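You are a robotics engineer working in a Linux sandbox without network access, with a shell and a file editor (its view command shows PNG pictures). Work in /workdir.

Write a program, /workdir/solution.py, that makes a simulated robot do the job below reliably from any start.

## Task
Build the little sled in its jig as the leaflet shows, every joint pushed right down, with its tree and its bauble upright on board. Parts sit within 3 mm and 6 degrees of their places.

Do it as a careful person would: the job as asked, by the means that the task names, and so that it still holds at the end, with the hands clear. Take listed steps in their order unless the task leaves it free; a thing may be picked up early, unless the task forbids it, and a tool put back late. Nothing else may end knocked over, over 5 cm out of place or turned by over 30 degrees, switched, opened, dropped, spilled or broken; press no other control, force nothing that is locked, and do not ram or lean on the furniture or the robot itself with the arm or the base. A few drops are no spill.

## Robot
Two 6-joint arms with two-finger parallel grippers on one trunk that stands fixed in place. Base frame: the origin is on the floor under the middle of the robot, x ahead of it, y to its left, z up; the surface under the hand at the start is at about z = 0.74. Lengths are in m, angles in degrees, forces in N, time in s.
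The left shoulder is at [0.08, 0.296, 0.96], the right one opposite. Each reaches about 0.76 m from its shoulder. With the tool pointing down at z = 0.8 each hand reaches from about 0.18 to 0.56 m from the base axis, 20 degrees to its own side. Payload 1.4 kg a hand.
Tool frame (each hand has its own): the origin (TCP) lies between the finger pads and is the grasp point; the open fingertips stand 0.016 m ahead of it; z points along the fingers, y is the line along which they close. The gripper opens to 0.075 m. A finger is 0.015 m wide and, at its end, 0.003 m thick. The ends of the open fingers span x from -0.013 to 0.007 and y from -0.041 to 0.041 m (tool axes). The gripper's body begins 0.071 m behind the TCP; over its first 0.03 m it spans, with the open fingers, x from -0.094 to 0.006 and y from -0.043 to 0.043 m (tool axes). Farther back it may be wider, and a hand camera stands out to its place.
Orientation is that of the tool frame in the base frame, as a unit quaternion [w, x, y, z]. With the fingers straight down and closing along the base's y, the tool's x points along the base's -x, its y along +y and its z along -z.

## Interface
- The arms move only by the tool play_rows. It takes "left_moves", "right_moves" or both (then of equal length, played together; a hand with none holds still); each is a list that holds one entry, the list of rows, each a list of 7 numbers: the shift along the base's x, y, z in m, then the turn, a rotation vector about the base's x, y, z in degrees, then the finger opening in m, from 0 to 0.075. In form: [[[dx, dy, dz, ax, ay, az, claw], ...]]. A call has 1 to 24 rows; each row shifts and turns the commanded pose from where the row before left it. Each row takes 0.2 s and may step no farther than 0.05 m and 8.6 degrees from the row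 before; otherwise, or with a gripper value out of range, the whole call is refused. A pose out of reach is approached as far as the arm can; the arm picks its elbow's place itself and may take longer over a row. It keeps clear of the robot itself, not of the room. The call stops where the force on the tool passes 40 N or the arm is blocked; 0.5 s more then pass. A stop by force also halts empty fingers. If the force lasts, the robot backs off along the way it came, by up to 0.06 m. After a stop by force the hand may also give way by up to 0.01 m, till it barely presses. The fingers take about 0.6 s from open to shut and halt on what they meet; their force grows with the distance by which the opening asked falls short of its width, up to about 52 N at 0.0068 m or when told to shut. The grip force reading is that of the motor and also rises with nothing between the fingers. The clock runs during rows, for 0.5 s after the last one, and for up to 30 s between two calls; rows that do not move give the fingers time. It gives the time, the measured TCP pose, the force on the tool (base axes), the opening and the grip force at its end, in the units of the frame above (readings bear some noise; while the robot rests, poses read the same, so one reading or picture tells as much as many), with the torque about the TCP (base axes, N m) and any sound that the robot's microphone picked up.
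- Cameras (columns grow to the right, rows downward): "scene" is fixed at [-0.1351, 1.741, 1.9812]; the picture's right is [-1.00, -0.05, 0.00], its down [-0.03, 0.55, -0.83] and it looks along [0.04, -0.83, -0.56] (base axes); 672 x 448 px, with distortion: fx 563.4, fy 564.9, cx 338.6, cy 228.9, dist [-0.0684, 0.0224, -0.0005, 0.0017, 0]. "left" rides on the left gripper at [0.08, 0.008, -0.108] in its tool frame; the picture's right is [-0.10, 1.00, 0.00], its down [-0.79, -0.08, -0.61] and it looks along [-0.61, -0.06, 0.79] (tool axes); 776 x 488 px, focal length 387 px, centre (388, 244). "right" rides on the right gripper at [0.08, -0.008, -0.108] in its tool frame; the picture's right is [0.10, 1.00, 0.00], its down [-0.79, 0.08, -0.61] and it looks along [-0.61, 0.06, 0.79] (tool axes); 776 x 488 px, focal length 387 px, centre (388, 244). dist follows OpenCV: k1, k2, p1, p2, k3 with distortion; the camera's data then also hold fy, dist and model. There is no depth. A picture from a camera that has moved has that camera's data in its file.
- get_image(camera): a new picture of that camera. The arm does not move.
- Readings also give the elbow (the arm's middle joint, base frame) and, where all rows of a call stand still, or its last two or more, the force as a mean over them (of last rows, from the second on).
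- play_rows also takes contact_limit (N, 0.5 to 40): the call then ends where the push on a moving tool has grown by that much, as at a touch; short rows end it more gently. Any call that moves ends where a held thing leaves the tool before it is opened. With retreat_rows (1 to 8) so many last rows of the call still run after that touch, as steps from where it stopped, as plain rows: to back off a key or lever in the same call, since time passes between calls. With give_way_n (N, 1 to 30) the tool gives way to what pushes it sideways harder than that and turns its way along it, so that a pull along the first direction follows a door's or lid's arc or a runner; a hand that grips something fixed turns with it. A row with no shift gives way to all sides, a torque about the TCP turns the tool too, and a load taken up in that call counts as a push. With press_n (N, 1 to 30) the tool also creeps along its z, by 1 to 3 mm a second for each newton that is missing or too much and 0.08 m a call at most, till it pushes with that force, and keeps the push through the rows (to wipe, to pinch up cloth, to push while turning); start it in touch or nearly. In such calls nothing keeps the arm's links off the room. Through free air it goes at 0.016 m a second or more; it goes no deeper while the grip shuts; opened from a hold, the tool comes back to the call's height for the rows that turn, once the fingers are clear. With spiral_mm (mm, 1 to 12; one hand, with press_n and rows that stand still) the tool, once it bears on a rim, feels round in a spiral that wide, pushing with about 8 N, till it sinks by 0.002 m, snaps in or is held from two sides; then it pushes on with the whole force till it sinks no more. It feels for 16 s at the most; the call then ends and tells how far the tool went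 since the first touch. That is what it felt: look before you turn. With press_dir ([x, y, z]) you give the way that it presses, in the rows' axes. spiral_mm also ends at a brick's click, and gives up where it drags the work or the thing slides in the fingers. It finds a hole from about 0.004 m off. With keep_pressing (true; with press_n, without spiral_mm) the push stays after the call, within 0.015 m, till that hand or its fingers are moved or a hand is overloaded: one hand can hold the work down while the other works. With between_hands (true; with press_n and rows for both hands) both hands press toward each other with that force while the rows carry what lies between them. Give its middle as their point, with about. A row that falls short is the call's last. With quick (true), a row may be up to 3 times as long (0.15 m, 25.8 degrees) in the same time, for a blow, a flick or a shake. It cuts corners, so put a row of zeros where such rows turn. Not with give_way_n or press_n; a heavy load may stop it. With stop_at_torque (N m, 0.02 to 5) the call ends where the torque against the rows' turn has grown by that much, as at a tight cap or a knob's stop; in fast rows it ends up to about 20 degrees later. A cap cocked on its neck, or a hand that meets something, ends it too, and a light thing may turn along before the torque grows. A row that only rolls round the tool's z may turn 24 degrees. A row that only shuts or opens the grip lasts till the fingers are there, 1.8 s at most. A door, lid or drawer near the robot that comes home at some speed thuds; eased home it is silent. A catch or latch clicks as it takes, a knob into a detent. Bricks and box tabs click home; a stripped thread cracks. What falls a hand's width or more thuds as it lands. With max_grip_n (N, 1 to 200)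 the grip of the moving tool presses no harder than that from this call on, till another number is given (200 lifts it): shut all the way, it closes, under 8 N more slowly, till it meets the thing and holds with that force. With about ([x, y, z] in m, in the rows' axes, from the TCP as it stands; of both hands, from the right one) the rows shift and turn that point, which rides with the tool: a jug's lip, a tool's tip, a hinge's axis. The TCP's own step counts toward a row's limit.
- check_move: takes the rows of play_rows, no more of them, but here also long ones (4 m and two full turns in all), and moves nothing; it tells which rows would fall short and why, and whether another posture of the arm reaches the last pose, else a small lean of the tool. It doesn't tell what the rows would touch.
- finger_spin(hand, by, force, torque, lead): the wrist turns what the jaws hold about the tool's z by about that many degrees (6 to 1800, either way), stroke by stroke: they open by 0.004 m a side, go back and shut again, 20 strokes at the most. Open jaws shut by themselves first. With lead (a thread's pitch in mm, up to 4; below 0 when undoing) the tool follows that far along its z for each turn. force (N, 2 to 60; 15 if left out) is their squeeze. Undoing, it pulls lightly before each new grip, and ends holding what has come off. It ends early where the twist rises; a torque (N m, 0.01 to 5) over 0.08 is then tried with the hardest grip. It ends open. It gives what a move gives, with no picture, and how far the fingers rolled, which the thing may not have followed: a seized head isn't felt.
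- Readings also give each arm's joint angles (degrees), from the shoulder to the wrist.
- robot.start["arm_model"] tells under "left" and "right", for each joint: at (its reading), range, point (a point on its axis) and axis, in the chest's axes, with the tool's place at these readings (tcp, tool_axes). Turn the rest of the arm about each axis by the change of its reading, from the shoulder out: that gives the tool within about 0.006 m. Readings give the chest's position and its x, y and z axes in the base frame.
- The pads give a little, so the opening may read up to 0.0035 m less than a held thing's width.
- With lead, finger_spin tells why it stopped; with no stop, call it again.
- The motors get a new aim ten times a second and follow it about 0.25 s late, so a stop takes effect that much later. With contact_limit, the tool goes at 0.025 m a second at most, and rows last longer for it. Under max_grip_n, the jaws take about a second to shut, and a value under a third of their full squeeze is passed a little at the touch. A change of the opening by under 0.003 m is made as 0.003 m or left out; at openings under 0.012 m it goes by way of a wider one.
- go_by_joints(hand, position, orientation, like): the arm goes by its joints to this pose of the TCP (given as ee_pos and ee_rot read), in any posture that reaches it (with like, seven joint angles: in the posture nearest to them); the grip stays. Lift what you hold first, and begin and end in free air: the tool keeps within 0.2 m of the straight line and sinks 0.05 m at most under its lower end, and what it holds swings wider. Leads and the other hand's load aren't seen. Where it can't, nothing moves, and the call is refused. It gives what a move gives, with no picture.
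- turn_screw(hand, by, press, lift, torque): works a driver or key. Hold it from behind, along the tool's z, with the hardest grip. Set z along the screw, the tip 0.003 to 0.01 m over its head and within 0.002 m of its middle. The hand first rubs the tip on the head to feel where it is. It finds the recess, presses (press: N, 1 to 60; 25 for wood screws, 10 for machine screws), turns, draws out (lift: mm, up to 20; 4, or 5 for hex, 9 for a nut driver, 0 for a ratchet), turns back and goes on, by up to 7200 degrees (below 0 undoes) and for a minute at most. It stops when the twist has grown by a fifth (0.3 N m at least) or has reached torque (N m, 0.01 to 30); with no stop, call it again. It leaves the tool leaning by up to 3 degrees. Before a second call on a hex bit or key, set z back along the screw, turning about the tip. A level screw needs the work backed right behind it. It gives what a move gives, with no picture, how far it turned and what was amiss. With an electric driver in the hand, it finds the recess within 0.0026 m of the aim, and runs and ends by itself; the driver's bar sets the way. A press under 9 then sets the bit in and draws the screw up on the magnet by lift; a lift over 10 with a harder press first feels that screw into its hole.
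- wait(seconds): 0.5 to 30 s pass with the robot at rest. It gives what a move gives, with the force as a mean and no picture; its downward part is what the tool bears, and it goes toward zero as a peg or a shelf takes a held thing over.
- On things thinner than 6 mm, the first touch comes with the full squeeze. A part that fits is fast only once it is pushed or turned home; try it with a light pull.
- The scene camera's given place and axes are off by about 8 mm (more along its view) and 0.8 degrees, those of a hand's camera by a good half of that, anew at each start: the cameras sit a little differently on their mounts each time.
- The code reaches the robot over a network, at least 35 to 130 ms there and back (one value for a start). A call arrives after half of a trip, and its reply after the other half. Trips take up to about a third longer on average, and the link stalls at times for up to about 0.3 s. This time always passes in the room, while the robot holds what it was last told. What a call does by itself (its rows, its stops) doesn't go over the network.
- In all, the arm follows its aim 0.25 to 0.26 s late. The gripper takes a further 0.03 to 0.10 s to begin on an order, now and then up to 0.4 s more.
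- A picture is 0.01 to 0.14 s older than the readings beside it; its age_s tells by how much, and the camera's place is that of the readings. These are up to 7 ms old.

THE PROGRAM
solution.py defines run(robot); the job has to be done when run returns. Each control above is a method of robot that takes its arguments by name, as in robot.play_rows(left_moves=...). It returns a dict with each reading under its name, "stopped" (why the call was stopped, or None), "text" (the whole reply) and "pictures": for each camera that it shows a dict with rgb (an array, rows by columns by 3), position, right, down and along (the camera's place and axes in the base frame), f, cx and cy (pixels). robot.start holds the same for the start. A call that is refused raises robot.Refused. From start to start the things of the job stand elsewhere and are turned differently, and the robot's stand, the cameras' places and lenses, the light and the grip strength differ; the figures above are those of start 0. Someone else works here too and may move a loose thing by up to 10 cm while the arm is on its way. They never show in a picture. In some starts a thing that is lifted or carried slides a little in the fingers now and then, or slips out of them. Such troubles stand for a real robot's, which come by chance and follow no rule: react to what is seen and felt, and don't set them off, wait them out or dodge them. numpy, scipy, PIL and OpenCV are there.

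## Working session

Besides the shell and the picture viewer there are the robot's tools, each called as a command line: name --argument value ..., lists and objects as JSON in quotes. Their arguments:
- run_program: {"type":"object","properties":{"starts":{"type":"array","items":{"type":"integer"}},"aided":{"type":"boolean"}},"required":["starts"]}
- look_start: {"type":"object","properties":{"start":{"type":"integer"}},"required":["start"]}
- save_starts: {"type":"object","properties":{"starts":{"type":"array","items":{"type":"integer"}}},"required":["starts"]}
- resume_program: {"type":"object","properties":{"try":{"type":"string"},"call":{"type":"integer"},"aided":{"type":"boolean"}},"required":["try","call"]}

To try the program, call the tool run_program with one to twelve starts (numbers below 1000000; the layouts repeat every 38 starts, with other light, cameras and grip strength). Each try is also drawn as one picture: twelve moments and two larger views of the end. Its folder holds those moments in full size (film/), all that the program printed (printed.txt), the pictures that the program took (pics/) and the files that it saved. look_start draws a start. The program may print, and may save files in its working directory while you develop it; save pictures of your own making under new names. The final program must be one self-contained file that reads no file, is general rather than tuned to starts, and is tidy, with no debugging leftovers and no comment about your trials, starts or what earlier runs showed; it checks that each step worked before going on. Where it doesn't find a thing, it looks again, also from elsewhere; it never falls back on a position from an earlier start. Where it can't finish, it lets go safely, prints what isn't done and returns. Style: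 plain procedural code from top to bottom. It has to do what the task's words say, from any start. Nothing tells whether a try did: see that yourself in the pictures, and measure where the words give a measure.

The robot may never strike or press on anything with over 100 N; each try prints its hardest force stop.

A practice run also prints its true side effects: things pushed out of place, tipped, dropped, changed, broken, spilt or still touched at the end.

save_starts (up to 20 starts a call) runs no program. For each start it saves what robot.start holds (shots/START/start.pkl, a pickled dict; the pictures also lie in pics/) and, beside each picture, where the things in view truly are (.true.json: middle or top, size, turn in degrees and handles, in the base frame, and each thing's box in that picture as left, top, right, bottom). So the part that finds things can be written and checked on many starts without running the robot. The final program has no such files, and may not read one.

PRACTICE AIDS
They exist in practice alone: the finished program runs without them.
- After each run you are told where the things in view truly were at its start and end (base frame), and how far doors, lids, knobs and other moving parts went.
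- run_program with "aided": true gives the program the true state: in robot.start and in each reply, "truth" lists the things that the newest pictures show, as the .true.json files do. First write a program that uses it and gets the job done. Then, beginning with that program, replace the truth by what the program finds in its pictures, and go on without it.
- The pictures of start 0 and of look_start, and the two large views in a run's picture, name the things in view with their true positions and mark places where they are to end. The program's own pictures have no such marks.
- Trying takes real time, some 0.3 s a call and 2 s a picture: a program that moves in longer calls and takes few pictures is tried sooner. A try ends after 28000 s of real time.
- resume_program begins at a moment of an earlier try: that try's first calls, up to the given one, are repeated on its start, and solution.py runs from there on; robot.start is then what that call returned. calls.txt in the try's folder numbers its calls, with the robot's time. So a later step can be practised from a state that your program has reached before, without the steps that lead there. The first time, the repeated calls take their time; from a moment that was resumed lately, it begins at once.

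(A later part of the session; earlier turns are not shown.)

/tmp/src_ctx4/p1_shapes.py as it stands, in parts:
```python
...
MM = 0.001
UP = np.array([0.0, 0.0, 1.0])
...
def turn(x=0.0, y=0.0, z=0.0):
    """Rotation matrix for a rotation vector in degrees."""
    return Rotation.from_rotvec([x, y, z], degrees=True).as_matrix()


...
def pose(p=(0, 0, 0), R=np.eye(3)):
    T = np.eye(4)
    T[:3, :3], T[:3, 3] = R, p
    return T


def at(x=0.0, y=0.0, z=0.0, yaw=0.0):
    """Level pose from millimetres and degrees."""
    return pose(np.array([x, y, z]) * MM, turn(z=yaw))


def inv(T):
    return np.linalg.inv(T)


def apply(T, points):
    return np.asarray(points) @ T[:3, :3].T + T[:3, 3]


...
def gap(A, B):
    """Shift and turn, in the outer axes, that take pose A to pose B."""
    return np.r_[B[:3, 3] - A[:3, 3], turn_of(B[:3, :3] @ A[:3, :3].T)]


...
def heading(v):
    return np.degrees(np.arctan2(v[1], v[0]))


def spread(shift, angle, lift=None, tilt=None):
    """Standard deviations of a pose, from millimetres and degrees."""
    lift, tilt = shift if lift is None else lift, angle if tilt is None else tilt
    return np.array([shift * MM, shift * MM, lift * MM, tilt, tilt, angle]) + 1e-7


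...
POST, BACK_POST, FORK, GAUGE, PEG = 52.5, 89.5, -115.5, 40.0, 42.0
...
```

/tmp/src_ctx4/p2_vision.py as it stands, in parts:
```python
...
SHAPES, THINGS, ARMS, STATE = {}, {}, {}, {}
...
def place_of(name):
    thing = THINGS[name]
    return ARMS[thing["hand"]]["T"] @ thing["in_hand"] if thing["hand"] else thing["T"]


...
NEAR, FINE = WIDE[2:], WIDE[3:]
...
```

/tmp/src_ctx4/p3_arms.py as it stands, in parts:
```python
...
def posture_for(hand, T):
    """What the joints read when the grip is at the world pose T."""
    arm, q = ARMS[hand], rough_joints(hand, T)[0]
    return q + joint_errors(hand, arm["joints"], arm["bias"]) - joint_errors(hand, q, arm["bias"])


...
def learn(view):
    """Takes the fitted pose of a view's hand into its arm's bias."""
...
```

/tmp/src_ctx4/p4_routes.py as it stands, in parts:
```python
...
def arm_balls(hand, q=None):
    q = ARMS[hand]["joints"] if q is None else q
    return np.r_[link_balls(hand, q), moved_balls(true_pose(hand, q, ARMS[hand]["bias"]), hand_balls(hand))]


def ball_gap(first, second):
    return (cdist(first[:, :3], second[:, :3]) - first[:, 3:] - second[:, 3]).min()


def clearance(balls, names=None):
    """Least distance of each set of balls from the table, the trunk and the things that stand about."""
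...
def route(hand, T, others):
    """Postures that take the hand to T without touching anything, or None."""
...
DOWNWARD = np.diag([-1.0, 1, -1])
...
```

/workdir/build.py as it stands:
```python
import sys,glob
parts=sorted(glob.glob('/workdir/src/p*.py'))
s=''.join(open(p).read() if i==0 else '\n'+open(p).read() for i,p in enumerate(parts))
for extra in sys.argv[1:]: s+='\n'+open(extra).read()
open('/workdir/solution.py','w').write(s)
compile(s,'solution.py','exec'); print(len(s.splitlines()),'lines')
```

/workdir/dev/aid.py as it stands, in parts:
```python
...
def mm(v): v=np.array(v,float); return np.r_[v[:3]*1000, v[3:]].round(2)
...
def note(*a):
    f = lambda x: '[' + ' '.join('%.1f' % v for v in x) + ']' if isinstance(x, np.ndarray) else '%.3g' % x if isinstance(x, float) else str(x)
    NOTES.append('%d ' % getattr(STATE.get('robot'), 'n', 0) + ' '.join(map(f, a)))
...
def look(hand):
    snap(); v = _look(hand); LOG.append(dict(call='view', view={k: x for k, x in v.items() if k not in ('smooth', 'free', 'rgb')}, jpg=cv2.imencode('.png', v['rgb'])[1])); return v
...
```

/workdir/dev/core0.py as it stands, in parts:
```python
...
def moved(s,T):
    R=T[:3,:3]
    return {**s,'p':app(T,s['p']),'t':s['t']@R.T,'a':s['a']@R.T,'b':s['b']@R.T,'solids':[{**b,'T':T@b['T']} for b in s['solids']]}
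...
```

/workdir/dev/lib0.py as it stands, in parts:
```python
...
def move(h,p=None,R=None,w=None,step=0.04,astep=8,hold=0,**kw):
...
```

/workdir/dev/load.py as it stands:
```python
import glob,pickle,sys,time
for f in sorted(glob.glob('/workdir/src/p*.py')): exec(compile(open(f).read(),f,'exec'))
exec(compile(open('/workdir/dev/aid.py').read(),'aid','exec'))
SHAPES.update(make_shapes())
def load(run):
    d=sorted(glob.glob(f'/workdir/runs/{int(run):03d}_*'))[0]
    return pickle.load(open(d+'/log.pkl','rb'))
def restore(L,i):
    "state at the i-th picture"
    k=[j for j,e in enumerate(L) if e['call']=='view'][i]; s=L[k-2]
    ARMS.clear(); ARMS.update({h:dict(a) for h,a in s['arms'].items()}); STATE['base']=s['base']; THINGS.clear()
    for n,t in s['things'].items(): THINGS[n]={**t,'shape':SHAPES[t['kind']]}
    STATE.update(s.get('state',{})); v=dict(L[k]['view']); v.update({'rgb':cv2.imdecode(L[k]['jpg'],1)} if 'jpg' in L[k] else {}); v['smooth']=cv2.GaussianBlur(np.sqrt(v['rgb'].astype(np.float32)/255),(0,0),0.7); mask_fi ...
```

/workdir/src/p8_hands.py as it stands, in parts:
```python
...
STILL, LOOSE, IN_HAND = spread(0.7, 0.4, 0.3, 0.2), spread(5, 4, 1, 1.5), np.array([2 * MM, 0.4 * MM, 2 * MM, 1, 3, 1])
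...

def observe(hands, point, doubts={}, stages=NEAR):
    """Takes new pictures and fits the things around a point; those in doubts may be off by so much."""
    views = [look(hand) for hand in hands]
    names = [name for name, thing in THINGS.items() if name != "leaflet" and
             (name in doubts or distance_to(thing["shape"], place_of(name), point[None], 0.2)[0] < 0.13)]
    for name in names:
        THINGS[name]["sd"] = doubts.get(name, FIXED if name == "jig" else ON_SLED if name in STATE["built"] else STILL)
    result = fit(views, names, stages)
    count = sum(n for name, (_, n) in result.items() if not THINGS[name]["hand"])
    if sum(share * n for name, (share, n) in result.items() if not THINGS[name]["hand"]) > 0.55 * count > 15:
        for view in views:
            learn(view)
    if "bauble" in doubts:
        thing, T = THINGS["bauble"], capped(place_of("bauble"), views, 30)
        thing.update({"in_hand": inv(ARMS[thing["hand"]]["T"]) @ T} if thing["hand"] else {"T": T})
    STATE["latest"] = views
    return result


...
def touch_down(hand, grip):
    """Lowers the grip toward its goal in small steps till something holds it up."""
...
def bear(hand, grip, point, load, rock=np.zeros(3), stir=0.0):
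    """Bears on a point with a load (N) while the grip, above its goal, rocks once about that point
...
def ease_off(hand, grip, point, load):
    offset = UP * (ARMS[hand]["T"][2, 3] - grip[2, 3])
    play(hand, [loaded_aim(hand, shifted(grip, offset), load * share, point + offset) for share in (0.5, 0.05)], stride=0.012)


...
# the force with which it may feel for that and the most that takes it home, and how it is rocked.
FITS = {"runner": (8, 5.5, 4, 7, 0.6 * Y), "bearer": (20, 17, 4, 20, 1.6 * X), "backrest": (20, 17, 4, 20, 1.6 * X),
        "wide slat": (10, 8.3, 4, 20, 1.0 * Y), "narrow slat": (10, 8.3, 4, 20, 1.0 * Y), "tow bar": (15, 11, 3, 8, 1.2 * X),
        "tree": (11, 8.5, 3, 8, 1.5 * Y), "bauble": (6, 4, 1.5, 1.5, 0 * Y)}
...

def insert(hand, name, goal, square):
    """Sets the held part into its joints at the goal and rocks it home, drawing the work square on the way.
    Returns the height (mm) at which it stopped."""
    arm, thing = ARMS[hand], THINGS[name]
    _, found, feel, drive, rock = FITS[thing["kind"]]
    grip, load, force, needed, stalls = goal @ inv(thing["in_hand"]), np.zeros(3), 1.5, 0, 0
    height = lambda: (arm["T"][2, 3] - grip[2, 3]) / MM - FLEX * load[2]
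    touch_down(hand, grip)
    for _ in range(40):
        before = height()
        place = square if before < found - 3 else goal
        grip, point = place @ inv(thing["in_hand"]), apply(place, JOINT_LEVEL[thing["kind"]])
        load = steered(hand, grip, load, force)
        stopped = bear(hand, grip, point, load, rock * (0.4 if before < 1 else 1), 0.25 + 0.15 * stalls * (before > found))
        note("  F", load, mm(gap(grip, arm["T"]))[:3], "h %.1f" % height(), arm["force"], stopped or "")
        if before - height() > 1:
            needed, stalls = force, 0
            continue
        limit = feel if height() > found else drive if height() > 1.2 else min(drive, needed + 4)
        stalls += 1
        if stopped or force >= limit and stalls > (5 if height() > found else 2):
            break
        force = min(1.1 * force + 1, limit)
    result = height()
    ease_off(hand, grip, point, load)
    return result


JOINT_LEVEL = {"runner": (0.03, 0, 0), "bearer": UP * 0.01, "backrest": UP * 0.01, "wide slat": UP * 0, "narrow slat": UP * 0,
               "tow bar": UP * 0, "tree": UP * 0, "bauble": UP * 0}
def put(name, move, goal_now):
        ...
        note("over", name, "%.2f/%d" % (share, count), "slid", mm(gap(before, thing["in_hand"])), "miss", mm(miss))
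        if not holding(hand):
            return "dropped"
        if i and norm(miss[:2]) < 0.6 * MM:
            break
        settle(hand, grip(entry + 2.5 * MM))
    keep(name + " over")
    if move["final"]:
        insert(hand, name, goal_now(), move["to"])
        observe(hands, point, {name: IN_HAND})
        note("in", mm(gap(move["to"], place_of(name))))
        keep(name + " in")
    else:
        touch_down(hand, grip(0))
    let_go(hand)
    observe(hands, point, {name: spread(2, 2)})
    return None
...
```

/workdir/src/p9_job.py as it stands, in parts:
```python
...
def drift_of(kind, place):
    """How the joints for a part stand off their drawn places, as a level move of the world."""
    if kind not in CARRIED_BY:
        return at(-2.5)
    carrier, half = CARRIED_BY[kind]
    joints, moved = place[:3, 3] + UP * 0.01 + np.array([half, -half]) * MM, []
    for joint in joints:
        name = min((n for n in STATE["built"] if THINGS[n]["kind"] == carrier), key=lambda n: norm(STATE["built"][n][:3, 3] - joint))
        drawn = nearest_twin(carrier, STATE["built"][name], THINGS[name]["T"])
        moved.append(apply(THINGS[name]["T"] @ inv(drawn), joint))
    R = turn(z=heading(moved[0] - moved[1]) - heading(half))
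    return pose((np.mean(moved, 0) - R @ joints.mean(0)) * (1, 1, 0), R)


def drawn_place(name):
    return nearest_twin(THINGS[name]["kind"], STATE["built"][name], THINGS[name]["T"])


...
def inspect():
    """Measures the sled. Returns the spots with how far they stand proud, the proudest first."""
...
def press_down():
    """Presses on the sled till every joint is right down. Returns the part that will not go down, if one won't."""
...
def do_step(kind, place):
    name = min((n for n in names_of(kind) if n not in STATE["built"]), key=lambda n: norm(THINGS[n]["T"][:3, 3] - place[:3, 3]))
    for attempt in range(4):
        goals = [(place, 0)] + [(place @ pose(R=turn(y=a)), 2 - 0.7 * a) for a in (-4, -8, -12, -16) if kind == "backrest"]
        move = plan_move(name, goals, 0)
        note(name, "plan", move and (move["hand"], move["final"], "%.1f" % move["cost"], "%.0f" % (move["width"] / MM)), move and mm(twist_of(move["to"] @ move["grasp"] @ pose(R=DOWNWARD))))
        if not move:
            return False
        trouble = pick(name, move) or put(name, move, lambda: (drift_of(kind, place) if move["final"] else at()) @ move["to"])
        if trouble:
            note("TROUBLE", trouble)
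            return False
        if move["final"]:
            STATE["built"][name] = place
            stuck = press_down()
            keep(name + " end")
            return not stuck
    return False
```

resume_program --try "023_start3" --call 210

```text
start 3: the program crashed; ended at 257 s after 3 calls; force stops 0; side effects: sledge bearer is still touched; picture: runs/029_start3/film.png
truly, at the start (base frame, m): sled runner middle [0.459, 0.228, 0.778], turned -94.0 degrees; sled runner middle [0.456, 0.183, 0.778], turned -94.0 degrees; cross bearer middle [0.313, 0.247, 0.756], turned 91.0 degrees; cross bearer middle [0.46, 0.31, 0.76], turned -94.0 degrees; backrest middle [0.539, 0.305, 0.784], turned -94.0 degrees; narrow slat middle [0.393, -0.106, 0.756], turned -103.0 degrees; narrow slat middle [0.366, -0.223, 0.756], turned -103.0 degrees; wide slat middle [0.379, -0.165, 0.756], turned -103.0 degrees; tow bar middle [0.58, -0.176, 0.748], turned 94.0 degrees; small bauble middle [0.635, -0.161, 0.772], turned 156.0 degrees; mini yarn tree middle [0.583, -0.274, 0.777], turned 8.0 degrees; green mailer left front ear middle [0.305, -0.463, 0.741], turned to -0.0 degrees (shut 90.0, open 0.0); green mailer left outer wall middle [0.375, -0.445, 0.741], turned to -0.0 degrees (shut 90.0, open 0.0); green mailer left wall top middle [0.375, -0.41, 0.741], turned to -0.0 degrees (shut 90.0, open 0.0); green mailer left inner wall middle [0.375, -0.376, 0.741], turned to -0.0 degrees (shut 90.0, open 0.0); green mailer front wall middle [0.303, -0.58, 0.741], turned to -0.0 degrees (shut 90.0, open 0.0)
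truly, at the end (base frame, m): sled runner middle [0.455, 0.12, 0.782], turned -90.0 degrees; sled runner middle [0.454, 0.04, 0.782], turned -90.0 degrees; cross bearer middle [0.313, 0.247, 0.756], turned 91.0 degrees; cross bearer middle [0.307, 0.419, 0.985], turned -155.0 degrees; backrest middle [0.539, 0.305, 0.784], turned -94.0 degrees; narrow slat middle [0.393, -0.106, 0.756], turned -103.0 degrees; narrow slat middle [0.366, -0.223, 0.756], turned -103.0 degrees; wide slat middle [0.379, -0.165, 0.756], turned -103.0 degrees; tow bar middle [0.58, -0.176, 0.748], turned 94.0 degrees; small bauble middle [0.635, -0.161, 0.772], turned 156.0 degrees; mini yarn tree middle [0.583, -0.274, 0.777], turned 8.0 degrees; slat rest middle [0.379, -0.165, 0.746], turned -103.0 degrees; ornament rack middle [0.522, -0.12, 0.748], turned -90.0 degrees; clear dome middle [0.387, 0.58, 0.777], turned -90.0 degrees; green mailer left inner wall middle [0.375, -0.376, 0.741], turned to -0.0 degrees (shut 90.0, open 0.0); slotted rack middle [0.472, 0.267, 0.745], turned -94.0 degrees
truly, parts that move: green mailer left front ear turns from 90 (shut) to 0 (open) degrees: -0 at the start, -0 to -0 on the way, -0 at the end; green mailer left outer wall turns from 90 (shut) to 0 (open) degrees: -0 at the start, -0 to -0 on the way, -0 at the end; green mailer left wall top turns from 90 (shut) to 0 (open) degrees: -0 at the start, -0 to -0 on the way, -0 at the end; green mailer left inner wall turns from 90 (shut) to 0 (open) degrees: -0 at the start, -0 to -0 on the way, -0 at the end; green mailer front wall turns from 90 (shut) to 0 (open) degrees: -0 at the start, -0 to -0 on the way, -0 at the end
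Traceback (most recent call last):
  File "solution.py", line 1890, in run
    try: go(robot)
         ~~^^^^^^^
  File "solution.py", line 1924, in go
    brace('right','runner 2')
    ~~~~~^^^^^^^^^^^^^^^^^^^^
  File "solution.py", line 1915, in brace
    assert travel(hand,grip(0.04))
           ~~~~~~^^^^^^^^^^^^^^^^^
AssertionError
```

```bash
cd /workdir; cat > dev/t31.py <<'E'
exec(open('dev/load.py').read())
L=load(23); v=restore(L,4); hand='right'
for lean in (30,40,50,60):
    R=turn(y=-lean)@DOWNWARD; G=at(0,-40,8)@pose(np.array((FORK,0,52))*MM-R[:,2]*7*MM,R); ARMS[hand]['claw']=0.024
    T=G@pose(-UP*0.04); q=posture_for(hand,T); b=arm_balls(hand,q)
    print(lean,q.round(),'room',clearance(b[9:15]),clearance(b[15:]),'self',ball_gap(b[:9],b[15:]),'other',ball_gap(b,arm_balls('left')),route(hand,T,arm_balls('left')) is not None)
E
python3 dev/t31.py
```

```text
30 [ 57.  30.   8.  31. -25.  55.] room 0.03 0.012599520452995196 self 0.21342056256492 other 0.09822949331122938 True
40 [ 62.  28.  17.  21. -34.  56.] room 0.03 0.0087427085815019 self 0.21613747389983054 other 0.12343089606814413 True
50 [ 66.  27.  24.  10. -44.  57.] room 0.03 -0.005950343383159043 self 0.21739512515703294 other 0.14220796597780555 False
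60 [ 70.  29.  30.  -3. -54.  56.] room 0.03 -0.010067061849601613 self 0.2166394826941275 other 0.1547585841982977 False
```

```bash
cd /workdir; sed -i 's/lean=60/lean=35/' exp/e17.py; python3 build.py dev/aid.py exp/e17.py
```

```text
1935 lines
```

resume_program --try "023_start3" --call 210

```text
start 3: the program ran to its end; ended at 322 s after 93 calls; force stops 0; side effects: sledge runner is still touched; sledge bearer is still touched; picture: runs/030_start3/film.png
truly, at the start (base frame, m): sled runner middle [0.459, 0.228, 0.778], turned -94.0 degrees; sled runner middle [0.456, 0.183, 0.778], turned -94.0 degrees; cross bearer middle [0.313, 0.247, 0.756], turned 91.0 degrees; cross bearer middle [0.46, 0.31, 0.76], turned -94.0 degrees; backrest middle [0.539, 0.305, 0.784], turned -94.0 degrees; narrow slat middle [0.393, -0.106, 0.756], turned -103.0 degrees; narrow slat middle [0.366, -0.223, 0.756], turned -103.0 degrees; wide slat middle [0.379, -0.165, 0.756], turned -103.0 degrees; tow bar middle [0.58, -0.176, 0.748], turned 94.0 degrees; small bauble middle [0.635, -0.161, 0.772], turned 156.0 degrees; mini yarn tree middle [0.583, -0.274, 0.777], turned 8.0 degrees; green mailer left front ear middle [0.305, -0.463, 0.741], turned to -0.0 degrees (shut 90.0, open 0.0); green mailer left outer wall middle [0.375, -0.445, 0.741], turned to -0.0 degrees (shut 90.0, open 0.0); green mailer left wall top middle [0.375, -0.41, 0.741], turned to -0.0 degrees (shut 90.0, open 0.0); green mailer left inner wall middle [0.375, -0.376, 0.741], turned to -0.0 degrees (shut 90.0, open 0.0); green mailer front wall middle [0.303, -0.58, 0.741], turned to -0.0 degrees (shut 90.0, open 0.0)
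truly, at the end (base frame, m): sled runner middle [0.456, 0.12, 0.782], turned -90.0 degrees; sled runner middle [0.456, 0.04, 0.784], turned -90.0 degrees; cross bearer middle [0.313, 0.247, 0.756], turned 91.0 degrees; cross bearer middle [0.524, 0.08, 0.806], turned -90.0 degrees; backrest middle [0.539, 0.305, 0.784], turned -94.0 degrees; narrow slat middle [0.393, -0.106, 0.756], turned -103.0 degrees; narrow slat middle [0.366, -0.223, 0.756], turned -103.0 degrees; wide slat middle [0.379, -0.165, 0.756], turned -103.0 degrees; tow bar middle [0.58, -0.176, 0.748], turned 94.0 degrees; small bauble middle [0.635, -0.161, 0.772], turned 156.0 degrees; mini yarn tree middle [0.583, -0.274, 0.777], turned 8.0 degrees; slotted rack middle [0.472, 0.267, 0.745], turned -94.0 degrees; ornament rack middle [0.522, -0.12, 0.748], turned -90.0 degrees; slat rest middle [0.379, -0.165, 0.746], turned -103.0 degrees; leaflet middle [0.765, 0.148, 0.873], turned -91.0 degrees; green mailer left inner wall middle [0.375, -0.376, 0.741], turned to -0.0 degrees (shut 90.0, open 0.0)
truly, parts that move: green mailer left front ear turns from 90 (shut) to 0 (open) degrees: -0 at the start, -0 to -0 on the way, -0 at the end; green mailer left outer wall turns from 90 (shut) to 0 (open) degrees: -0 at the start, -0 to -0 on the way, -0 at the end; green mailer left wall top turns from 90 (shut) to 0 (open) degrees: -0 at the start, -0 to -0 on the way, -0 at the end; green mailer left inner wall turns from 90 (shut) to 0 (open) degrees: -0 at the start, -0 to -0 on the way, -0 at the end; green mailer front wall turns from 90 (shut) to 0 (open) degrees: -0 at the start, -0 to -0 on the way, -0 at the end
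brace 0.0076 [-0.09  0.44 -0.23  0.24 -0.16 -0.01]
     start b1(0.9 0.5 41.4 0.4 -0.4 -0.1) r1(-2.6 0.0 0.5 -0.1 0.2 -0.1) r2(-3.0 0.2 0.7 0.1 0.2 -0.0)
[-1.69 -0.27 21.68][-1.52  0.32 19.57][-0.76 -0.12 18.98][ 0.24  0.03 17.59][ 0.   -0.21 17.2 ]
1 [ 0.3  0.3 17.5 -0.2]      b1(0.6 -0.4 17.5 -0.3 -0.2 0.0) r1(-2.1 -0.1 0.2 -0.1 0.2 -0.1) r2(-3.1 -0.2 0.6 0.2 0.4 -0.0)
2 [-0.3  0.4 16.6 -0. ]      b1(0.6 -0.2 17.2 -0.2 -0.4 0.0) r1(-1.8 0.2 0.2 -0.0 0.2 -0.1) r2(-3.2 -0.2 0.5 0.2 0.4 -0.0)
3 [-0.2  0.8 16.2 -0. ]      b1(0.6 -0.1 17.1 -0.1 -0.2 0.1) r1(-1.7 0.2 0.1 -0.1 0.1 -0.1) r2(-3.2 -0.1 0.5 0.1 0.4 0.0)
4 [-0.2  0.9 16.   0.1]      b1(0.5 -0.2 17.1 -0.1 -0.2 0.0) r1(-1.6 0.1 0.1 -0.1 0.1 -0.1) r2(-3.2 -0.2 0.5 0.1 0.4 0.0)
5 [-1.   0.2 15.2  0.1]      b1(0.6 -0.1 17.0 -0.1 -0.4 0.0) r1(-1.6 0.1 0.1 -0.1 0.1 -0.1) r2(-3.2 -0.2 0.4 0.1 0.4 0.0)
6 [-1.5  0.6 14.3  0.2]      b1(0.5 -0.1 16.1 -0.1 -0.5 0.1) r1(-1.7 0.1 0.2 -0.0 0.1 -0.1) r2(-3.2 -0.2 0.4 0.1 0.4 0.0)
7 [-0.6  1.  13.6  0.1]      b1(0.6 -0.1 15.6 -0.1 -0.5 0.1) r1(-1.6 0.1 0.2 -0.0 0.1 -0.1) r2(-3.2 -0.2 0.4 0.1 0.4 0.1)
8 [-0.6  1.1 12.7  0.2]      b1(0.5 0.1 14.7 0.1 -0.4 0.0) r1(-1.6 0.2 0.2 -0.0 0.1 -0.1) r2(-3.2 -0.1 0.4 -0.0 0.4 0.1)
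10 [-1.4  1.   7.9  0.5]      b1(0.4 0.2 10.1 0.1 -0.3 0.1) r1(-1.6 0.2 0.2 -0.0 0.1 -0.1) r2(-3.2 -0.1 0.3 -0.1 0.4 0.1)
12 [-2.   0.6  6.9  0.5]      b1(0.4 0.0 10.0 0.0 -0.2 0.0) r1(-1.6 0.2 0.2 -0.0 0.1 -0.1) r2(-3.2 -0.1 0.3 -0.0 0.4 0.1)
14 [-1.7  1.4  6.4  0.2]      b1(0.4 -0.1 9.9 -0.2 -0.2 0.0) r1(-1.5 0.2 0.1 -0.0 0.1 -0.1) r2(-3.2 -0.2 0.3 -0.0 0.4 0.1)
16 [-1.9  1.6  5.9  0.2]      b1(0.5 -0.1 9.8 -0.2 -0.3 0.0) r1(-1.4 0.1 0.1 -0.0 0.1 -0.1) r2(-3.2 -0.2 0.3 -0.0 0.4 0.1)
0 [ 0.3 -0.8 11.3 -0.8]      b1(1.9 -0.1 11.8 -0.8 -0.8 0.2) r1(-1.0 0.2 -0.0 -0.0 0.0 -0.1) r2(-1.4 0.1 1.8 0.1 -0.1 -0.0)
```

```bash
cd /workdir; cp -r src /tmp/src_ctx5; python3 - <<'E'
s=open('src/p8_hands.py').read()
s=s.replace('''def observe(hands, point, doubts={}, stages=NEAR):
    """Takes new pictures and fits the things around a point; those in doubts may be off by so much."""
    views = [look(hand) for hand in hands]
''','''def observe(hands, point, doubts={}, stages=NEAR, strained=None):
    """Takes new pictures and fits the things around a point; those in doubts may be off by so much.
    A strained arm bends unseen by its motors, so its pose is taken from the pictures and nothing is learnt."""
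    views = [look(hand) for hand in hands]
    for view in views:
        view["prior"] = view["prior"] + np.diag(spread(1.5, 0.4) ** 2) * (view["hand"] == strained)
''')
s=s.replace('''        for view in views:
            learn(view)
''','''        for view in views:
            if view["hand"] == strained:
                ARMS[strained]["T"] = view["T"]
            else:
                learn(view)
''')
a=s.index('def insert('); b=s.index('JOINT_LEVEL = ')
s=s[:a]+'''def insert(hand, hands, name, goal, square):
    """Sets the held part into its joints at the goal and rocks it home, drawing the work square on the way.
    Returns the height (mm) at which it stopped."""
    arm, thing = ARMS[hand], THINGS[name]
    _, found, feel, drive, rock = FITS[thing["kind"]]
    side, force, needed, stalls, height, miss = np.zeros(2), 1.5, 0, 0, np.inf, None
    doubts = {name: IN_HAND / 3, **{n: spread(1, 1.5, 0.5) for n in STATE["built"]}}
    touch_down(hand, goal @ inv(thing["in_hand"]))
    for _ in range(40):
        place = square if height < DRAW_IN[thing["kind"]] else goal
        grip, point, load = place @ inv(thing["in_hand"]), apply(place, JOINT_LEVEL[thing["kind"]]), np.r_[side, -force]
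        stopped = bear(hand, grip, point, load, rock * (0.3 if height < 1 else ROCKING), 0.25 + 0.15 * stalls * (found < height < np.inf))
        observe(hands, point, doubts, strained=hand)
        joint = (apply(place_of(name), JOINT_LEVEL[thing["kind"]]) - point) / MM
        before, height, drift, miss = height, joint[2], joint[:2] - (joint[:2] if miss is None else miss), joint[:2]
        note("  F", load, joint, mm(gap(place, place_of(name)))[3:], *[mm(gap(drawn_place(n), THINGS[n]["T"]))[[0, 2, 3]] for n in STATE["built"]][-3:], stopped or "")
        side = (side - (0.06 + 0.03 * force) * (miss + drift)).clip(-1 - 0.25 * force, 1 + 0.25 * force)
        if before - height > 0.8:
            needed, stalls = force, 0
            continue
        limit = feel if height > found else drive if height > 0.8 else min(drive, needed + 4)
        stalls += 1
        if stopped or force >= limit and stalls > (5 if height > found else 2):
            break
        force = min(1.1 * force + 1, limit)
    ease_off(hand, grip, point, load)
    return height


ROCKING = 1
DRAW_IN = {"runner": 4, "bearer": 14, "backrest": 14, "wide slat": 6, "narrow slat": 6, "tow bar": 8, "tree": 6, "bauble": 2}
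'''+s[b:]
s=s.replace('insert(hand, name, goal_now(), move["to"])','insert(hand, hands, name, goal_now(), at(0.8 * (thing["kind"] == "runner")) @ move["to"])')
s=s.replace('"bearer": (20, 17, 4, 20, 1.6 * X), "backrest": (20, 17, 4, 20, 1.6 * X)','"bearer": (20, 18, 4, 24, 1.2 * X), "backrest": (20, 18, 4, 24, 1.2 * X)')
open('src/p8_hands.py','w').write(s)
s=open('src/p9_job.py').read()
s=s.replace('''    R = turn(z=heading(moved[0] - moved[1]) - heading(half))
    return pose((np.mean(moved, 0) - R @ joints.mean(0)) * (1, 1, 0), R)''','''    R = turn(z=np.clip(heading(moved[0] - moved[1]) - heading(half), -0.7, 0.7))
    return pose((np.mean(moved, 0) - R @ joints.mean(0)) * (1, 1, 0) + X * MM * (kind in ("bearer", "backrest")), R)''')
s=s.replace("stuck = press_down()","stuck = inspect()[0][0] > 2 * MM")
open('src/p9_job.py','w').write(s)
E
python3 build.py dev/aid.py exp/e8.py; cat src/p7_survey.py | sed -n 60,129p
```

```text
1926 lines
def find_on_table(name, kind, views, spots):
    """Looks for a thing in its holder's seats, then on the table at the spots."""
    holder, seats = SEATS.get(kind, (None, ()))
    seats = THINGS[holder]["T"] @ np.array(seats) if holder in THINGS else np.zeros((0, 4, 4))
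    if find(name, kind, views, seats) and THINGS[name]["quality"] > 0.78:
        return True
    THINGS.pop(name, None)
    spots = spots if kind in ("bauble", "wide slat", "narrow slat") and "slat rest" in THINGS else spots[support_under(spots) == 0]
    return find(name, kind, views, np.r_[seats, poses_to_try(kind, views, spots, 12 if kind == "tree" else 6)])


def take_stock(views, first=True):
    """Enters whatever the views show and is not known yet."""
    if "leaflet" not in THINGS:
        poses = np.array([at(x, y, 0, yaw) for x in range(110, 290, 8) for y in range(-120, 121, 8) for yaw in range(-15, 16, 2)])
        find("leaflet", "leaflet", views, poses, 5 * MM, 3, spread(5, 1.5, 0, 0))
        print('leaflet', round(STATE['quality'], 2), end=' ')
        for view in views:
            del view["colours"]
    wide, close = table_spots(views, 0.008, 0.12), table_spots(views, 0.005, 0.05)
    for kind in ("rack", "ornament rack", "wide slat", "narrow slat", "slat rest", "runner", "backrest", "bearer", "tow bar", "bauble", "tree"):
        if kind == "tow bar" and first:
            names = [name for name in THINGS if name != "leaflet"]
            fit(views, names)
            for name in names[1:]:
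                THINGS[name]["sd"] = spread(1, 0.5, 0.3, 0.2)
            learn_from(views, names)
        for name in names_of(kind):
            if name not in THINGS:
                t0 = time.time()
                find_on_table(name, kind, views, wide if kind in ("rack", "wide slat", "narrow slat") else close)
                print(name[:4], '%.2f/%.0fs' % (STATE['quality'], time.time() - t0), end=' ')


def watch_from(hand, x, y, z, yaw, pitch):
    side = 1 if hand == "left" else -1
    return STATE["base"] @ pose((x, y * side, TABLE + z), turn(z=yaw * side) @ turn(y=-pitch) @ DOWNWARD)


def survey():
    """Looks over the table with both hands, calibrates them on the jig and enters what is there."""
    views = [look(hand) for hand in HANDS]
    for hand in HANDS:
        play(hand, [], claw=0.012, rest=1)
        swing_through(hand, [posture_for(hand, parking_pose(hand))])
    for hand in HANDS:
        for place in ((0.31, 0.38, 0.24, -15, -5), (0.4, 0.38, 0.25, -25, 5), (0.47, 0.33, 0.24, 0, 22),
                      (0.45, 0.1, 0.24, -10, 22), (0.38, 0.11, 0.25, 0, 5), (0.31, 0.12, 0.24, 0, -6)):
            swing_through(hand, [posture_for(hand, watch_from(hand, *place))])
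            views.append(look(hand))
        swing_through(hand, [posture_for(hand, parking_pose(hand))])
        fit_camera_mount(hand, [view for view in views if view["hand"] == hand][::2])
    sightings = [(view, grip_by_jig(expect(view))) for view in views]
    calibrate([(view, T) for view, T in sightings if T is not None])
    learn_from(views, ["jig"])
    take_stock(views)
    STATE["views"] = views


def free_spots(others, radius):
    """A few places on the bare table, well apart, with so much room around them."""
    spots = table_grid(0.02, (0.26, -0.6), (0.62, 0.5))
    around = spots[:, None] + np.c_[disc(0, 0, radius * 0.8), np.zeros(24)][::2]
    bare = bare_share(STATE["views"], around.reshape(-1, 3)).reshape(len(spots), -1).min(1) > 0.5
    room = np.min([distance_to(THINGS[name]["shape"], THINGS[name]["T"], spots + UP * 3 * MM, 0.15) for name in others], 0)
    chosen = []
    for spot in sorted(spots[bare & (room > radius)], key=norm):
        if all(norm(spot - other) > 0.09 for other in chosen):
            chosen.append(spot)
    return chosen[:5]
```

run_program --starts '[3,2,11]'

```text
start 3: the program ran to its end; ended at 263 s after 220 calls; force stops 0; side effects: none; picture: runs/031_start3/film.png
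truly, at the start (base frame, m): sled runner middle [0.459, 0.228, 0.778], turned -94.0 degrees; sled runner middle [0.456, 0.183, 0.778], turned -94.0 degrees; cross bearer middle [0.313, 0.247, 0.756], turned 91.0 degrees; cross bearer middle [0.46, 0.31, 0.76], turned -94.0 degrees; backrest middle [0.539, 0.305, 0.784], turned -94.0 degrees; narrow slat middle [0.393, -0.106, 0.756], turned -103.0 degrees; narrow slat middle [0.366, -0.223, 0.756], turned -103.0 degrees; wide slat middle [0.379, -0.165, 0.756], turned -103.0 degrees; tow bar middle [0.58, -0.176, 0.748], turned 94.0 degrees; small bauble middle [0.635, -0.161, 0.772], turned 156.0 degrees; mini yarn tree middle [0.583, -0.274, 0.777], turned 8.0 degrees; green mailer left front ear middle [0.305, -0.463, 0.741], turned to -0.0 degrees (shut 90.0, open 0.0); green mailer left outer wall middle [0.375, -0.445, 0.741], turned to -0.0 degrees (shut 90.0, open 0.0); green mailer left wall top middle [0.375, -0.41, 0.741], turned to -0.0 degrees (shut 90.0, open 0.0); green mailer left inner wall middle [0.375, -0.376, 0.741], turned to -0.0 degrees (shut 90.0, open 0.0); green mailer front wall middle [0.303, -0.58, 0.741], turned to -0.0 degrees (shut 90.0, open 0.0)
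truly, at the end (base frame, m): sled runner middle [0.457, 0.12, 0.782], turned -90.0 degrees; sled runner middle [0.457, 0.04, 0.782], turned -90.0 degrees; cross bearer middle [0.313, 0.247, 0.756], turned 91.0 degrees; cross bearer middle [0.445, 0.305, 0.755], turned -97.0 degrees; backrest middle [0.539, 0.305, 0.784], turned -94.0 degrees; narrow slat middle [0.393, -0.106, 0.756], turned -103.0 degrees; narrow slat middle [0.366, -0.223, 0.756], turned -103.0 degrees; wide slat middle [0.379, -0.165, 0.756], turned -103.0 degrees; tow bar middle [0.58, -0.176, 0.748], turned 94.0 degrees; small bauble middle [0.635, -0.161, 0.772], turned 156.0 degrees; mini yarn tree middle [0.583, -0.274, 0.777], turned 8.0 degrees; slotted rack middle [0.472, 0.267, 0.745], turned -94.0 degrees; ornament rack middle [0.522, -0.12, 0.748], turned -90.0 degrees; slat rest middle [0.379, -0.165, 0.746], turned -103.0 degrees; leaflet middle [0.765, 0.148, 0.873], turned -91.0 degrees; green mailer left inner wall middle [0.375, -0.376, 0.741], turned to -0.0 degrees (shut 90.0, open 0.0)
truly, parts that move: green mailer left front ear turns from 90 (shut) to 0 (open) degrees: -0 at the start, -0 to -0 on the way, -0 at the end; green mailer left outer wall turns from 90 (shut) to 0 (open) degrees: -0 at the start, -0 to -0 on the way, -0 at the end; green mailer left wall top turns from 90 (shut) to 0 (open) degrees: -0 at the start, -0 to -0 on the way, -0 at the end; green mailer left inner wall turns from 90 (shut) to 0 (open) degrees: -0 at the start, -0 to -0 on the way, -0 at the end; green mailer front wall turns from 90 (shut) to 0 (open) degrees: -0 at the start, -0 to -0 on the way, -0 at the end; green mailer left back ear turns from 90 (shut) to 0 (open) degrees: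 0 at the start, 0 to 0 on the way, 0 at the end; green mailer left lid wing turns from 90 (shut) to 0 (open) degrees: 0 at the start, 0 to 0 on the way, 0 at the end
leaflet 0.91 rack 0.71/23s orna 0.98/28s wide 0.89/35s narr 0.88/5s narr 0.84/5s slat 0.91/0s runn 0.84/1s runn 0.83/1s back 0.93/0s bear 0.79/1s bear 0.81/22s tow  0.80/3s baub 0.56/1s tree 0.86/7s 
 191.73569202423096
t 324 calls 117
t 418 calls 198
FIN

start 2: the program ran to its end; ended at 184 s after 130 calls; force stops 0; side effects: sledge runner is still touched; picture: runs/031_start2/film.png
truly, at the start (base frame, m): sled runner middle [0.418, 0.279, 0.778], turned -89.0 degrees; sled runner middle [0.419, 0.234, 0.778], turned -89.0 degrees; cross bearer middle [0.263, 0.197, 0.756], turned -107.0 degrees; cross bearer middle [0.412, 0.361, 0.76], turned -89.0 degrees; backrest middle [0.492, 0.362, 0.784], turned -89.0 degrees; narrow slat middle [0.338, -0.03, 0.756], turned -98.0 degrees; narrow slat middle [0.322, -0.149, 0.756], turned -98.0 degrees; wide slat middle [0.33, -0.09, 0.756], turned -98.0 degrees; tow bar middle [0.597, 0.296, 0.748], turned -85.0 degrees; small bauble middle [0.55, -0.118, 0.772], turned 165.0 degrees; mini yarn tree middle [0.48, -0.195, 0.777], turned 122.0 degrees; green mailer left front ear middle [0.305, -0.413, 0.741], turned to -0.0 degrees (shut 90.0, open 0.0); green mailer left outer wall middle [0.375, -0.395, 0.741], turned to -0.0 degrees (shut 90.0, open 0.0); green mailer left wall top middle [0.375, -0.36, 0.741], turned to -0.0 degrees (shut 90.0, open 0.0); green mailer left inner wall middle [0.375, -0.326, 0.741], turned to -0.0 degrees (shut 90.0, open 0.0); green mailer front wall middle [0.303, -0.53, 0.741], turned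 to -0.0 degrees (shut 90.0, open 0.0)
truly, at the end (base frame, m): sled runner middle [0.417, 0.279, 0.818], turned -89.0 degrees; sled runner middle [0.457, 0.09, 0.782], turned -90.0 degrees; cross bearer middle [0.263, 0.197, 0.756], turned -107.0 degrees; cross bearer middle [0.412, 0.361, 0.76], turned -89.0 degrees; backrest middle [0.492, 0.362, 0.784], turned -89.0 degrees; narrow slat middle [0.338, -0.03, 0.756], turned -98.0 degrees; narrow slat middle [0.322, -0.149, 0.756], turned -98.0 degrees; wide slat middle [0.33, -0.09, 0.756], turned -98.0 degrees; tow bar middle [0.597, 0.296, 0.748], turned -85.0 degrees; small bauble middle [0.55, -0.118, 0.772], turned 165.0 degrees; mini yarn tree middle [0.48, -0.195, 0.777], turned 122.0 degrees; slotted rack middle [0.428, 0.319, 0.745], turned -89.0 degrees; green mailer left front ear middle [0.305, -0.413, 0.741], turned to -0.0 degrees (shut 90.0, open 0.0); green mailer left outer wall middle [0.375, -0.395, 0.741], turned to -0.0 degrees (shut 90.0, open 0.0); green mailer left wall top middle [0.375, -0.36, 0.741], turned to -0.0 degrees (shut 90.0, open 0.0); green mailer front wall middle [0.303, -0.53, 0.741], turned to -0.0 degrees (shut 90.0, open 0.0)
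truly, parts that move: green mailer left front ear turns from 90 (shut) to 0 (open) degrees: -0 at the start, -0 to -0 on the way, -0 at the end; green mailer left outer wall turns from 90 (shut) to 0 (open) degrees: -0 at the start, -0 to -0 on the way, -0 at the end; green mailer left wall top turns from 90 (shut) to 0 (open) degrees: -0 at the start, -0 to -0 on the way, -0 at the end; green mailer left inner wall turns from 90 (shut) to 0 (open) degrees: -0 at the start, -0 to -0 on the way, -0 at the end; green mailer front wall turns from 90 (shut) to 0 (open) degrees: -0 at the start, -0 to -0 on the way, -0 at the end; green mailer left back ear turns from 90 (shut) to 0 (open) degrees: 0 at the start, 0 to 0 on the way, 0 at the end; green mailer left lid wing turns from 90 (shut) to 0 (open) degrees: 0 at the start, 0 to 0 on the way, 0 at the end; green mailer back wall turns from 90 (shut) to 0 (open) degrees: -0 at the start, -0 to -0 on the way, -0 at the end
leaflet 0.92 rack 0.74/20s orna 0.99/24s wide 0.89/23s narr 0.93/4s narr 0.93/4s slat 0.91/0s runn 0.90/1s runn 0.86/1s back 0.87/0s bear 0.89/0s bear 0.80/25s tow  0.88/2s baub 0.61/1s tree 0.89/8s 
 178.6365077495575
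t 298 calls 107
FIN

start 11: the program ran to its end; ended at 167 s after 124 calls; force stops 0; side effects: sledge runner is still touched; picture: runs/031_start11/film.png
truly, at the start (base frame, m): sled runner middle [0.398, 0.359, 0.778], turned -90.0 degrees; sled runner middle [0.398, 0.314, 0.778], turned -90.0 degrees; cross bearer middle [0.252, 0.269, 0.756], turned -176.0 degrees; cross bearer middle [0.393, 0.441, 0.76], turned -90.0 degrees; backrest middle [0.473, 0.441, 0.784], turned -90.0 degrees; narrow slat middle [0.292, 0.014, 0.756], turned -90.0 degrees; narrow slat middle [0.293, -0.106, 0.756], turned -90.0 degrees; wide slat middle [0.293, -0.046, 0.756], turned -90.0 degrees; tow bar middle [0.238, 0.117, 0.748], turned 160.0 degrees; small bauble middle [0.511, 0.065, 0.772], turned -128.0 degrees; mini yarn tree middle [0.512, -0.115, 0.777], turned -104.0 degrees; slat rest middle [0.293, -0.046, 0.746], turned -90.0 degrees; slotted rack middle [0.408, 0.399, 0.745], turned -90.0 degrees; ornament rack middle [0.438, 0.005, 0.748], turned -111.0 degrees; green mailer left inner wall middle [0.325, -0.276, 0.741], turned to -0.0 degrees (shut 90.0, open 0.0); leaflet middle [0.678, 0.201, 0.873], turned -94.0 degrees
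truly, at the end (base frame, m): sled runner middle [0.397, 0.358, 0.819], turned -90.0 degrees; sled runner middle [0.407, 0.14, 0.782], turned -90.0 degrees; cross bearer middle [0.252, 0.269, 0.756], turned -176.0 degrees; cross bearer middle [0.393, 0.441, 0.76], turned -90.0 degrees; backrest middle [0.473, 0.441, 0.784], turned -90.0 degrees; narrow slat middle [0.292, 0.014, 0.756], turned -90.0 degrees; narrow slat middle [0.293, -0.106, 0.756], turned -90.0 degrees; wide slat middle [0.293, -0.046, 0.756], turned -90.0 degrees; tow bar middle [0.238, 0.117, 0.748], turned 160.0 degrees; small bauble middle [0.511, 0.065, 0.772], turned -128.0 degrees; mini yarn tree middle [0.512, -0.115, 0.777], turned -104.0 degrees; slotted rack middle [0.408, 0.399, 0.745], turned -90.0 degrees; leaflet middle [0.678, 0.201, 0.873], turned -94.0 degrees; green mailer middle [0.325, -0.48, 0.741], turned -90.0 degrees; green mailer front wall middle [0.253, -0.48, 0.741], turned to -0.0 degrees (shut 90.0, open 0.0); green mailer left front ear middle [0.255, -0.363, 0.741], turned to -0.0 degrees (shut 90.0, open 0.0)
truly, parts that move: green mailer left inner wall turns from 90 (shut) to 0 (open) degrees: -0 at the start, -0 to -0 on the way, -0 at the end; green mailer left outer wall turns from 90 (shut) to 0 (open) degrees: -0 at the start, -0 to -0 on the way, -0 at the end; green mailer left back ear turns from 90 (shut) to 0 (open) degrees: 0 at the start, 0 to 0 on the way, 0 at the end; green mailer left wall top turns from 90 (shut) to 0 (open) degrees: -0 at the start, -0 to -0 on the way, -0 at the end; green mailer back wall turns from 90 (shut) to 0 (open) degrees: -0 at the start, -0 to -0 on the way, -0 at the end; green mailer left front ear turns from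 90 (shut) to 0 (open) degrees: -0 at the start, -0 to -0 on the way, -0 at the end; green mailer left lid wing turns from 90 (shut) to 0 (open) degrees: 0 at the start, 0 to 0 on the way, 0 at the end; green mailer lid turns from 90 (shut) to 0 (open) degrees: -0 at the start, -0 to -0 on the way, -0 at the end
leaflet 0.96 rack 0.75/16s orna 0.99/19s wide 0.85/15s narr 0.89/3s narr 0.87/3s slat 0.88/0s runn 0.90/1s runn 0.89/1s back 0.94/0s bear 0.90/1s bear 0.85/17s tow  0.90/3s baub 0.52/1s tree 0.87/12s 
 156.7428126335144
t 247 calls 94
FIN
```

```bash
cd /workdir; for s in 3 2 11; do echo "== $s"; cut -c1-190 runs/031_start$s/notes.txt | tail -n $([ $s = 3 ] && echo 48 || echo 9); done
```

```text
== 3
35 pick runner 2 0.76/289 [-0.3 -0.5 -0.1 0.0 0.0 0.1] [1.2 0.7 47.2 -0.1 0.1 -0.2]
37 pick runner 2 0.75/296 [-0.3 -0.5 -0.1 -0.0 0.0 0.1] [1.1 0.0 21.6 -0.1 -0.1 -0.3]
41 pick runner 2 0.70/313 [-0.6 -0.3 0.1 -0.1 0.1 0.1] [-0.7 -1.2 -0.0 -0.1 0.0 -0.1]
43 pick runner 2 0.71/312 [-0.8 -0.3 0.3 -0.2 0.2 0.1] [-0.4 -1.3 -0.2 -0.1 -0.0 0.2]
47 width 0.0072 57.6
53 over runner 2 0.89/755 slid [-0.3 -0.3 -0.0 0.2 -0.2 -0.2] miss [1.7 -0.1 15.7 -0.3 0.3 -0.0]
57 over runner 2 0.91/754 slid [-0.1 0.0 0.2 -0.1 -0.0 -0.0] miss [0.3 1.4 -1.2 0.2 0.0 -0.0]
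65 over runner 2 0.90/753 slid [0.0 0.0 0.1 0.0 -0.0 0.0] miss [0.4 -0.5 1.6 0.1 -0.1 -0.0]
73 over runner 2 0.91/754 slid [-0.0 0.0 -0.2 -0.1 0.0 0.0] miss [-1.0 -0.2 -0.8 0.0 0.1 -0.2]
81 over runner 2 0.91/752 slid [0.0 0.0 0.0 -0.0 -0.1 0.0] miss [0.3 0.0 -0.6 -0.0 -0.1 -0.1]
85 down [0.7 -0.0 7.5 -0.2 0.0 0.1]
88   F [0.0 0.0 -1.5] [-2.2 0.1 2.8] [-0.1 0.4 0.0] 
91   F [0.2 -0.0 -1.5] [-0.6 0.2 0.1] [0.1 0.1 -0.2] 
94   F [0.1 -0.0 -1.5] [-0.5 0.2 0.2] [0.3 0.1 -0.2] 
97   F [0.2 -0.1 -2.7] [-0.6 0.2 0.1] [0.2 0.1 -0.2] 
100   F [0.3 -0.1 -3.9] [-0.6 0.1 0.3] [0.3 0.3 -0.1] 
103   F [0.4 -0.1 -5.3] [-0.6 0.2 0.1] [0.3 0.1 -0.1] 
106   F [0.5 -0.1 -5.5] [-0.6 0.2 -0.0] [0.2 -0.0 -0.2] 
109 in [0.2 0.3 0.3 0.1 0.1 -0.1]
117 sled r2(0.2 0.2 -0.3 -0.1 -0.1 -0.1|0.8)
117 runner 1 plan ('left', True, '1.2', '8') [51.5 40.0 47.9 0.0 -10.0 0.0]
120 pick runner 1 0.79/311 [-0.1 0.7 0.2 0.2 0.1 -0.5] [2.1 -2.3 50.1 0.1 -0.7 0.6]
122 pick runner 1 0.71/316 [-0.1 0.1 0.2 -0.1 0.2 -0.2] [-0.1 -1.3 19.6 0.2 0.1 -0.6]
132 pick runner 1 0.73/309 [-0.1 -0.1 0.2 -0.0 0.2 -0.1] [-0.1 1.1 0.8 -0.1 0.1 -0.2]
137 pick runner 1 0.69/314 [-0.2 -0.2 0.3 -0.2 0.2 -0.0] [-0.6 -0.0 -0.2 0.4 0.0 0.2]
138 width 0.0072 58.3
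143 over runner 1 0.88/725 slid [-0.3 0.3 0.0 -0.6 0.1 0.1] miss [-2.2 -1.0 14.0 0.6 0.6 -0.1]
148 over runner 1 0.87/740 slid [0.1 -0.0 -0.1 -0.0 0.0 0.0] miss [0.3 -0.6 0.4 0.0 -0.0 -0.0]
153 over runner 1 0.88/739 slid [0.0 -0.1 -0.0 0.1 0.1 -0.0] miss [-0.5 0.4 0.6 -0.2 0.2 -0.2]
159 over runner 1 0.87/740 slid [0.0 -0.0 -0.0 0.0 0.0 -0.0] miss [0.5 -0.1 0.4 -0.1 0.0 0.2]
163 down [-0.0 0.3 7.0 0.1 0.1 -0.1]
166   F [0.0 0.0 -1.5] [0.3 1.1 7.8] [0.0 0.1 0.2] [0.1 -0.0 -0.1] 
169   F [-0.0 -0.1 -1.5] [-2.1 -0.0 4.7] [0.2 0.6 0.1] [0.1 0.0 0.0] 
172   F [0.4 0.0 -1.5] [1.8 0.1 0.6] [0.2 -0.2 0.0] [0.1 0.0 0.1] 
175   F [-0.2 -0.0 -1.5] [-0.7 0.0 0.2] [0.2 0.2 0.0] [0.1 0.0 0.1] 
178   F [0.2 -0.0 -2.7] [-0.6 0.2 0.3] [0.2 0.3 -0.1] [0.1 -0.0 0.0] 
181   F [0.2 -0.1 -3.9] [-0.6 0.1 0.1] [0.2 0.1 -0.0] [0.1 0.0 -0.0] 
184   F [0.3 -0.1 -5.3] [-0.6 0.2 -0.0] [0.2 0.1 -0.1] [0.1 0.0 0.0] 
187   F [0.5 -0.1 -5.5] [-0.6 0.2 0.2] [0.3 0.2 -0.1] [0.1 -0.0 -0.0] 
190 in [0.1 0.1 0.4 0.2 0.3 -0.1]
198 sled r2(0.1 -0.0 -0.1 -0.1 -0.0 -0.0|0.8) r1(0.2 0.2 -0.4 -0.1 -0.1 -0.3|0.8)
198 bearer 1 plan ('left', True, '2.8', '8') [52.5 1.2 67.0 -3.9 3.9 89.9]
201 pick bearer 1 0.66/244 [-0.6 -0.5 0.5 -0.3 0.6 0.2] [1.8 -4.5 45.9 -0.0 -1.6 -0.4]
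206 pick bearer 1 0.77/232 [-1.0 -0.5 0.8 -0.4 0.6 0.0] [1.6 -0.5 19.4 -0.1 0.0 0.3]
211 pick bearer 1 0.65/197 [-1.1 -0.5 0.8 -0.5 1.0 -0.3] [0.0 -0.5 0.4 -0.0 -0.5 0.2]
212 width 0.0072 57.7
220 over bearer 1 0.12/299 slid [-0.8 0.2 -0.3 -0.4 1.2 -0.8] miss [1.0 -0.8 22.4 -1.5 0.1 0.6]
220 TROUBLE dropped
== 2
99 in [0.1 0.0 0.0 -0.0 0.0 -0.1]
107 sled r2(0.1 0.2 -0.2 -0.0 -0.2 -0.2|0.9)
107 runner 1 plan ('left', True, '1.2', '8') [51.5 40.0 47.9 0.0 -10.0 0.0]
110 pick runner 1 0.80/220 [-0.3 0.8 0.2 0.6 0.1 -0.1] [2.8 -2.0 49.2 -0.8 -0.6 -0.1]
113 pick runner 1 0.80/327 [-0.4 0.6 0.4 0.4 0.1 -0.2] [-0.5 0.9 18.8 0.2 0.1 0.1]
123 pick runner 1 0.84/325 [-0.6 0.6 0.5 0.4 0.2 -0.2] [-1.8 -0.5 -0.8 -0.1 0.4 -0.1]
125 pick runner 1 0.86/321 [-0.7 0.8 0.7 0.4 0.2 -0.2] [0.7 -0.7 -0.2 -0.2 -0.0 0.1]
126 width 0.0075 50
130 TROUBLE no way
== 11
86 in [0.1 0.2 0.8 0.1 0.1 -0.2]
94 sled r1(0.1 0.0 -0.2 -0.0 -0.1 -0.2|0.9)
94 runner 2 plan ('left', True, '1.0', '8') [52.0 40.0 48.0 0.0 -5.0 0.0]
97 pick runner 2 0.86/323 [-0.0 0.7 0.2 0.3 0.1 -0.3] [0.3 -2.6 50.5 -0.5 -0.5 0.3]
103 pick runner 2 0.81/322 [0.0 0.3 0.2 0.1 0.2 -0.2] [0.6 -0.2 19.7 0.1 -0.3 0.0]
113 pick runner 2 0.76/327 [-0.1 0.4 0.3 0.2 0.1 -0.3] [-0.1 0.4 -2.0 0.1 0.2 0.1]
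120 pick runner 2 0.76/324 [-0.1 0.3 0.4 0.2 0.2 -0.3] [0.6 0.1 0.8 0.1 -0.2 -0.2]
121 width 0.0074 50.4
124 TROUBLE no way
```

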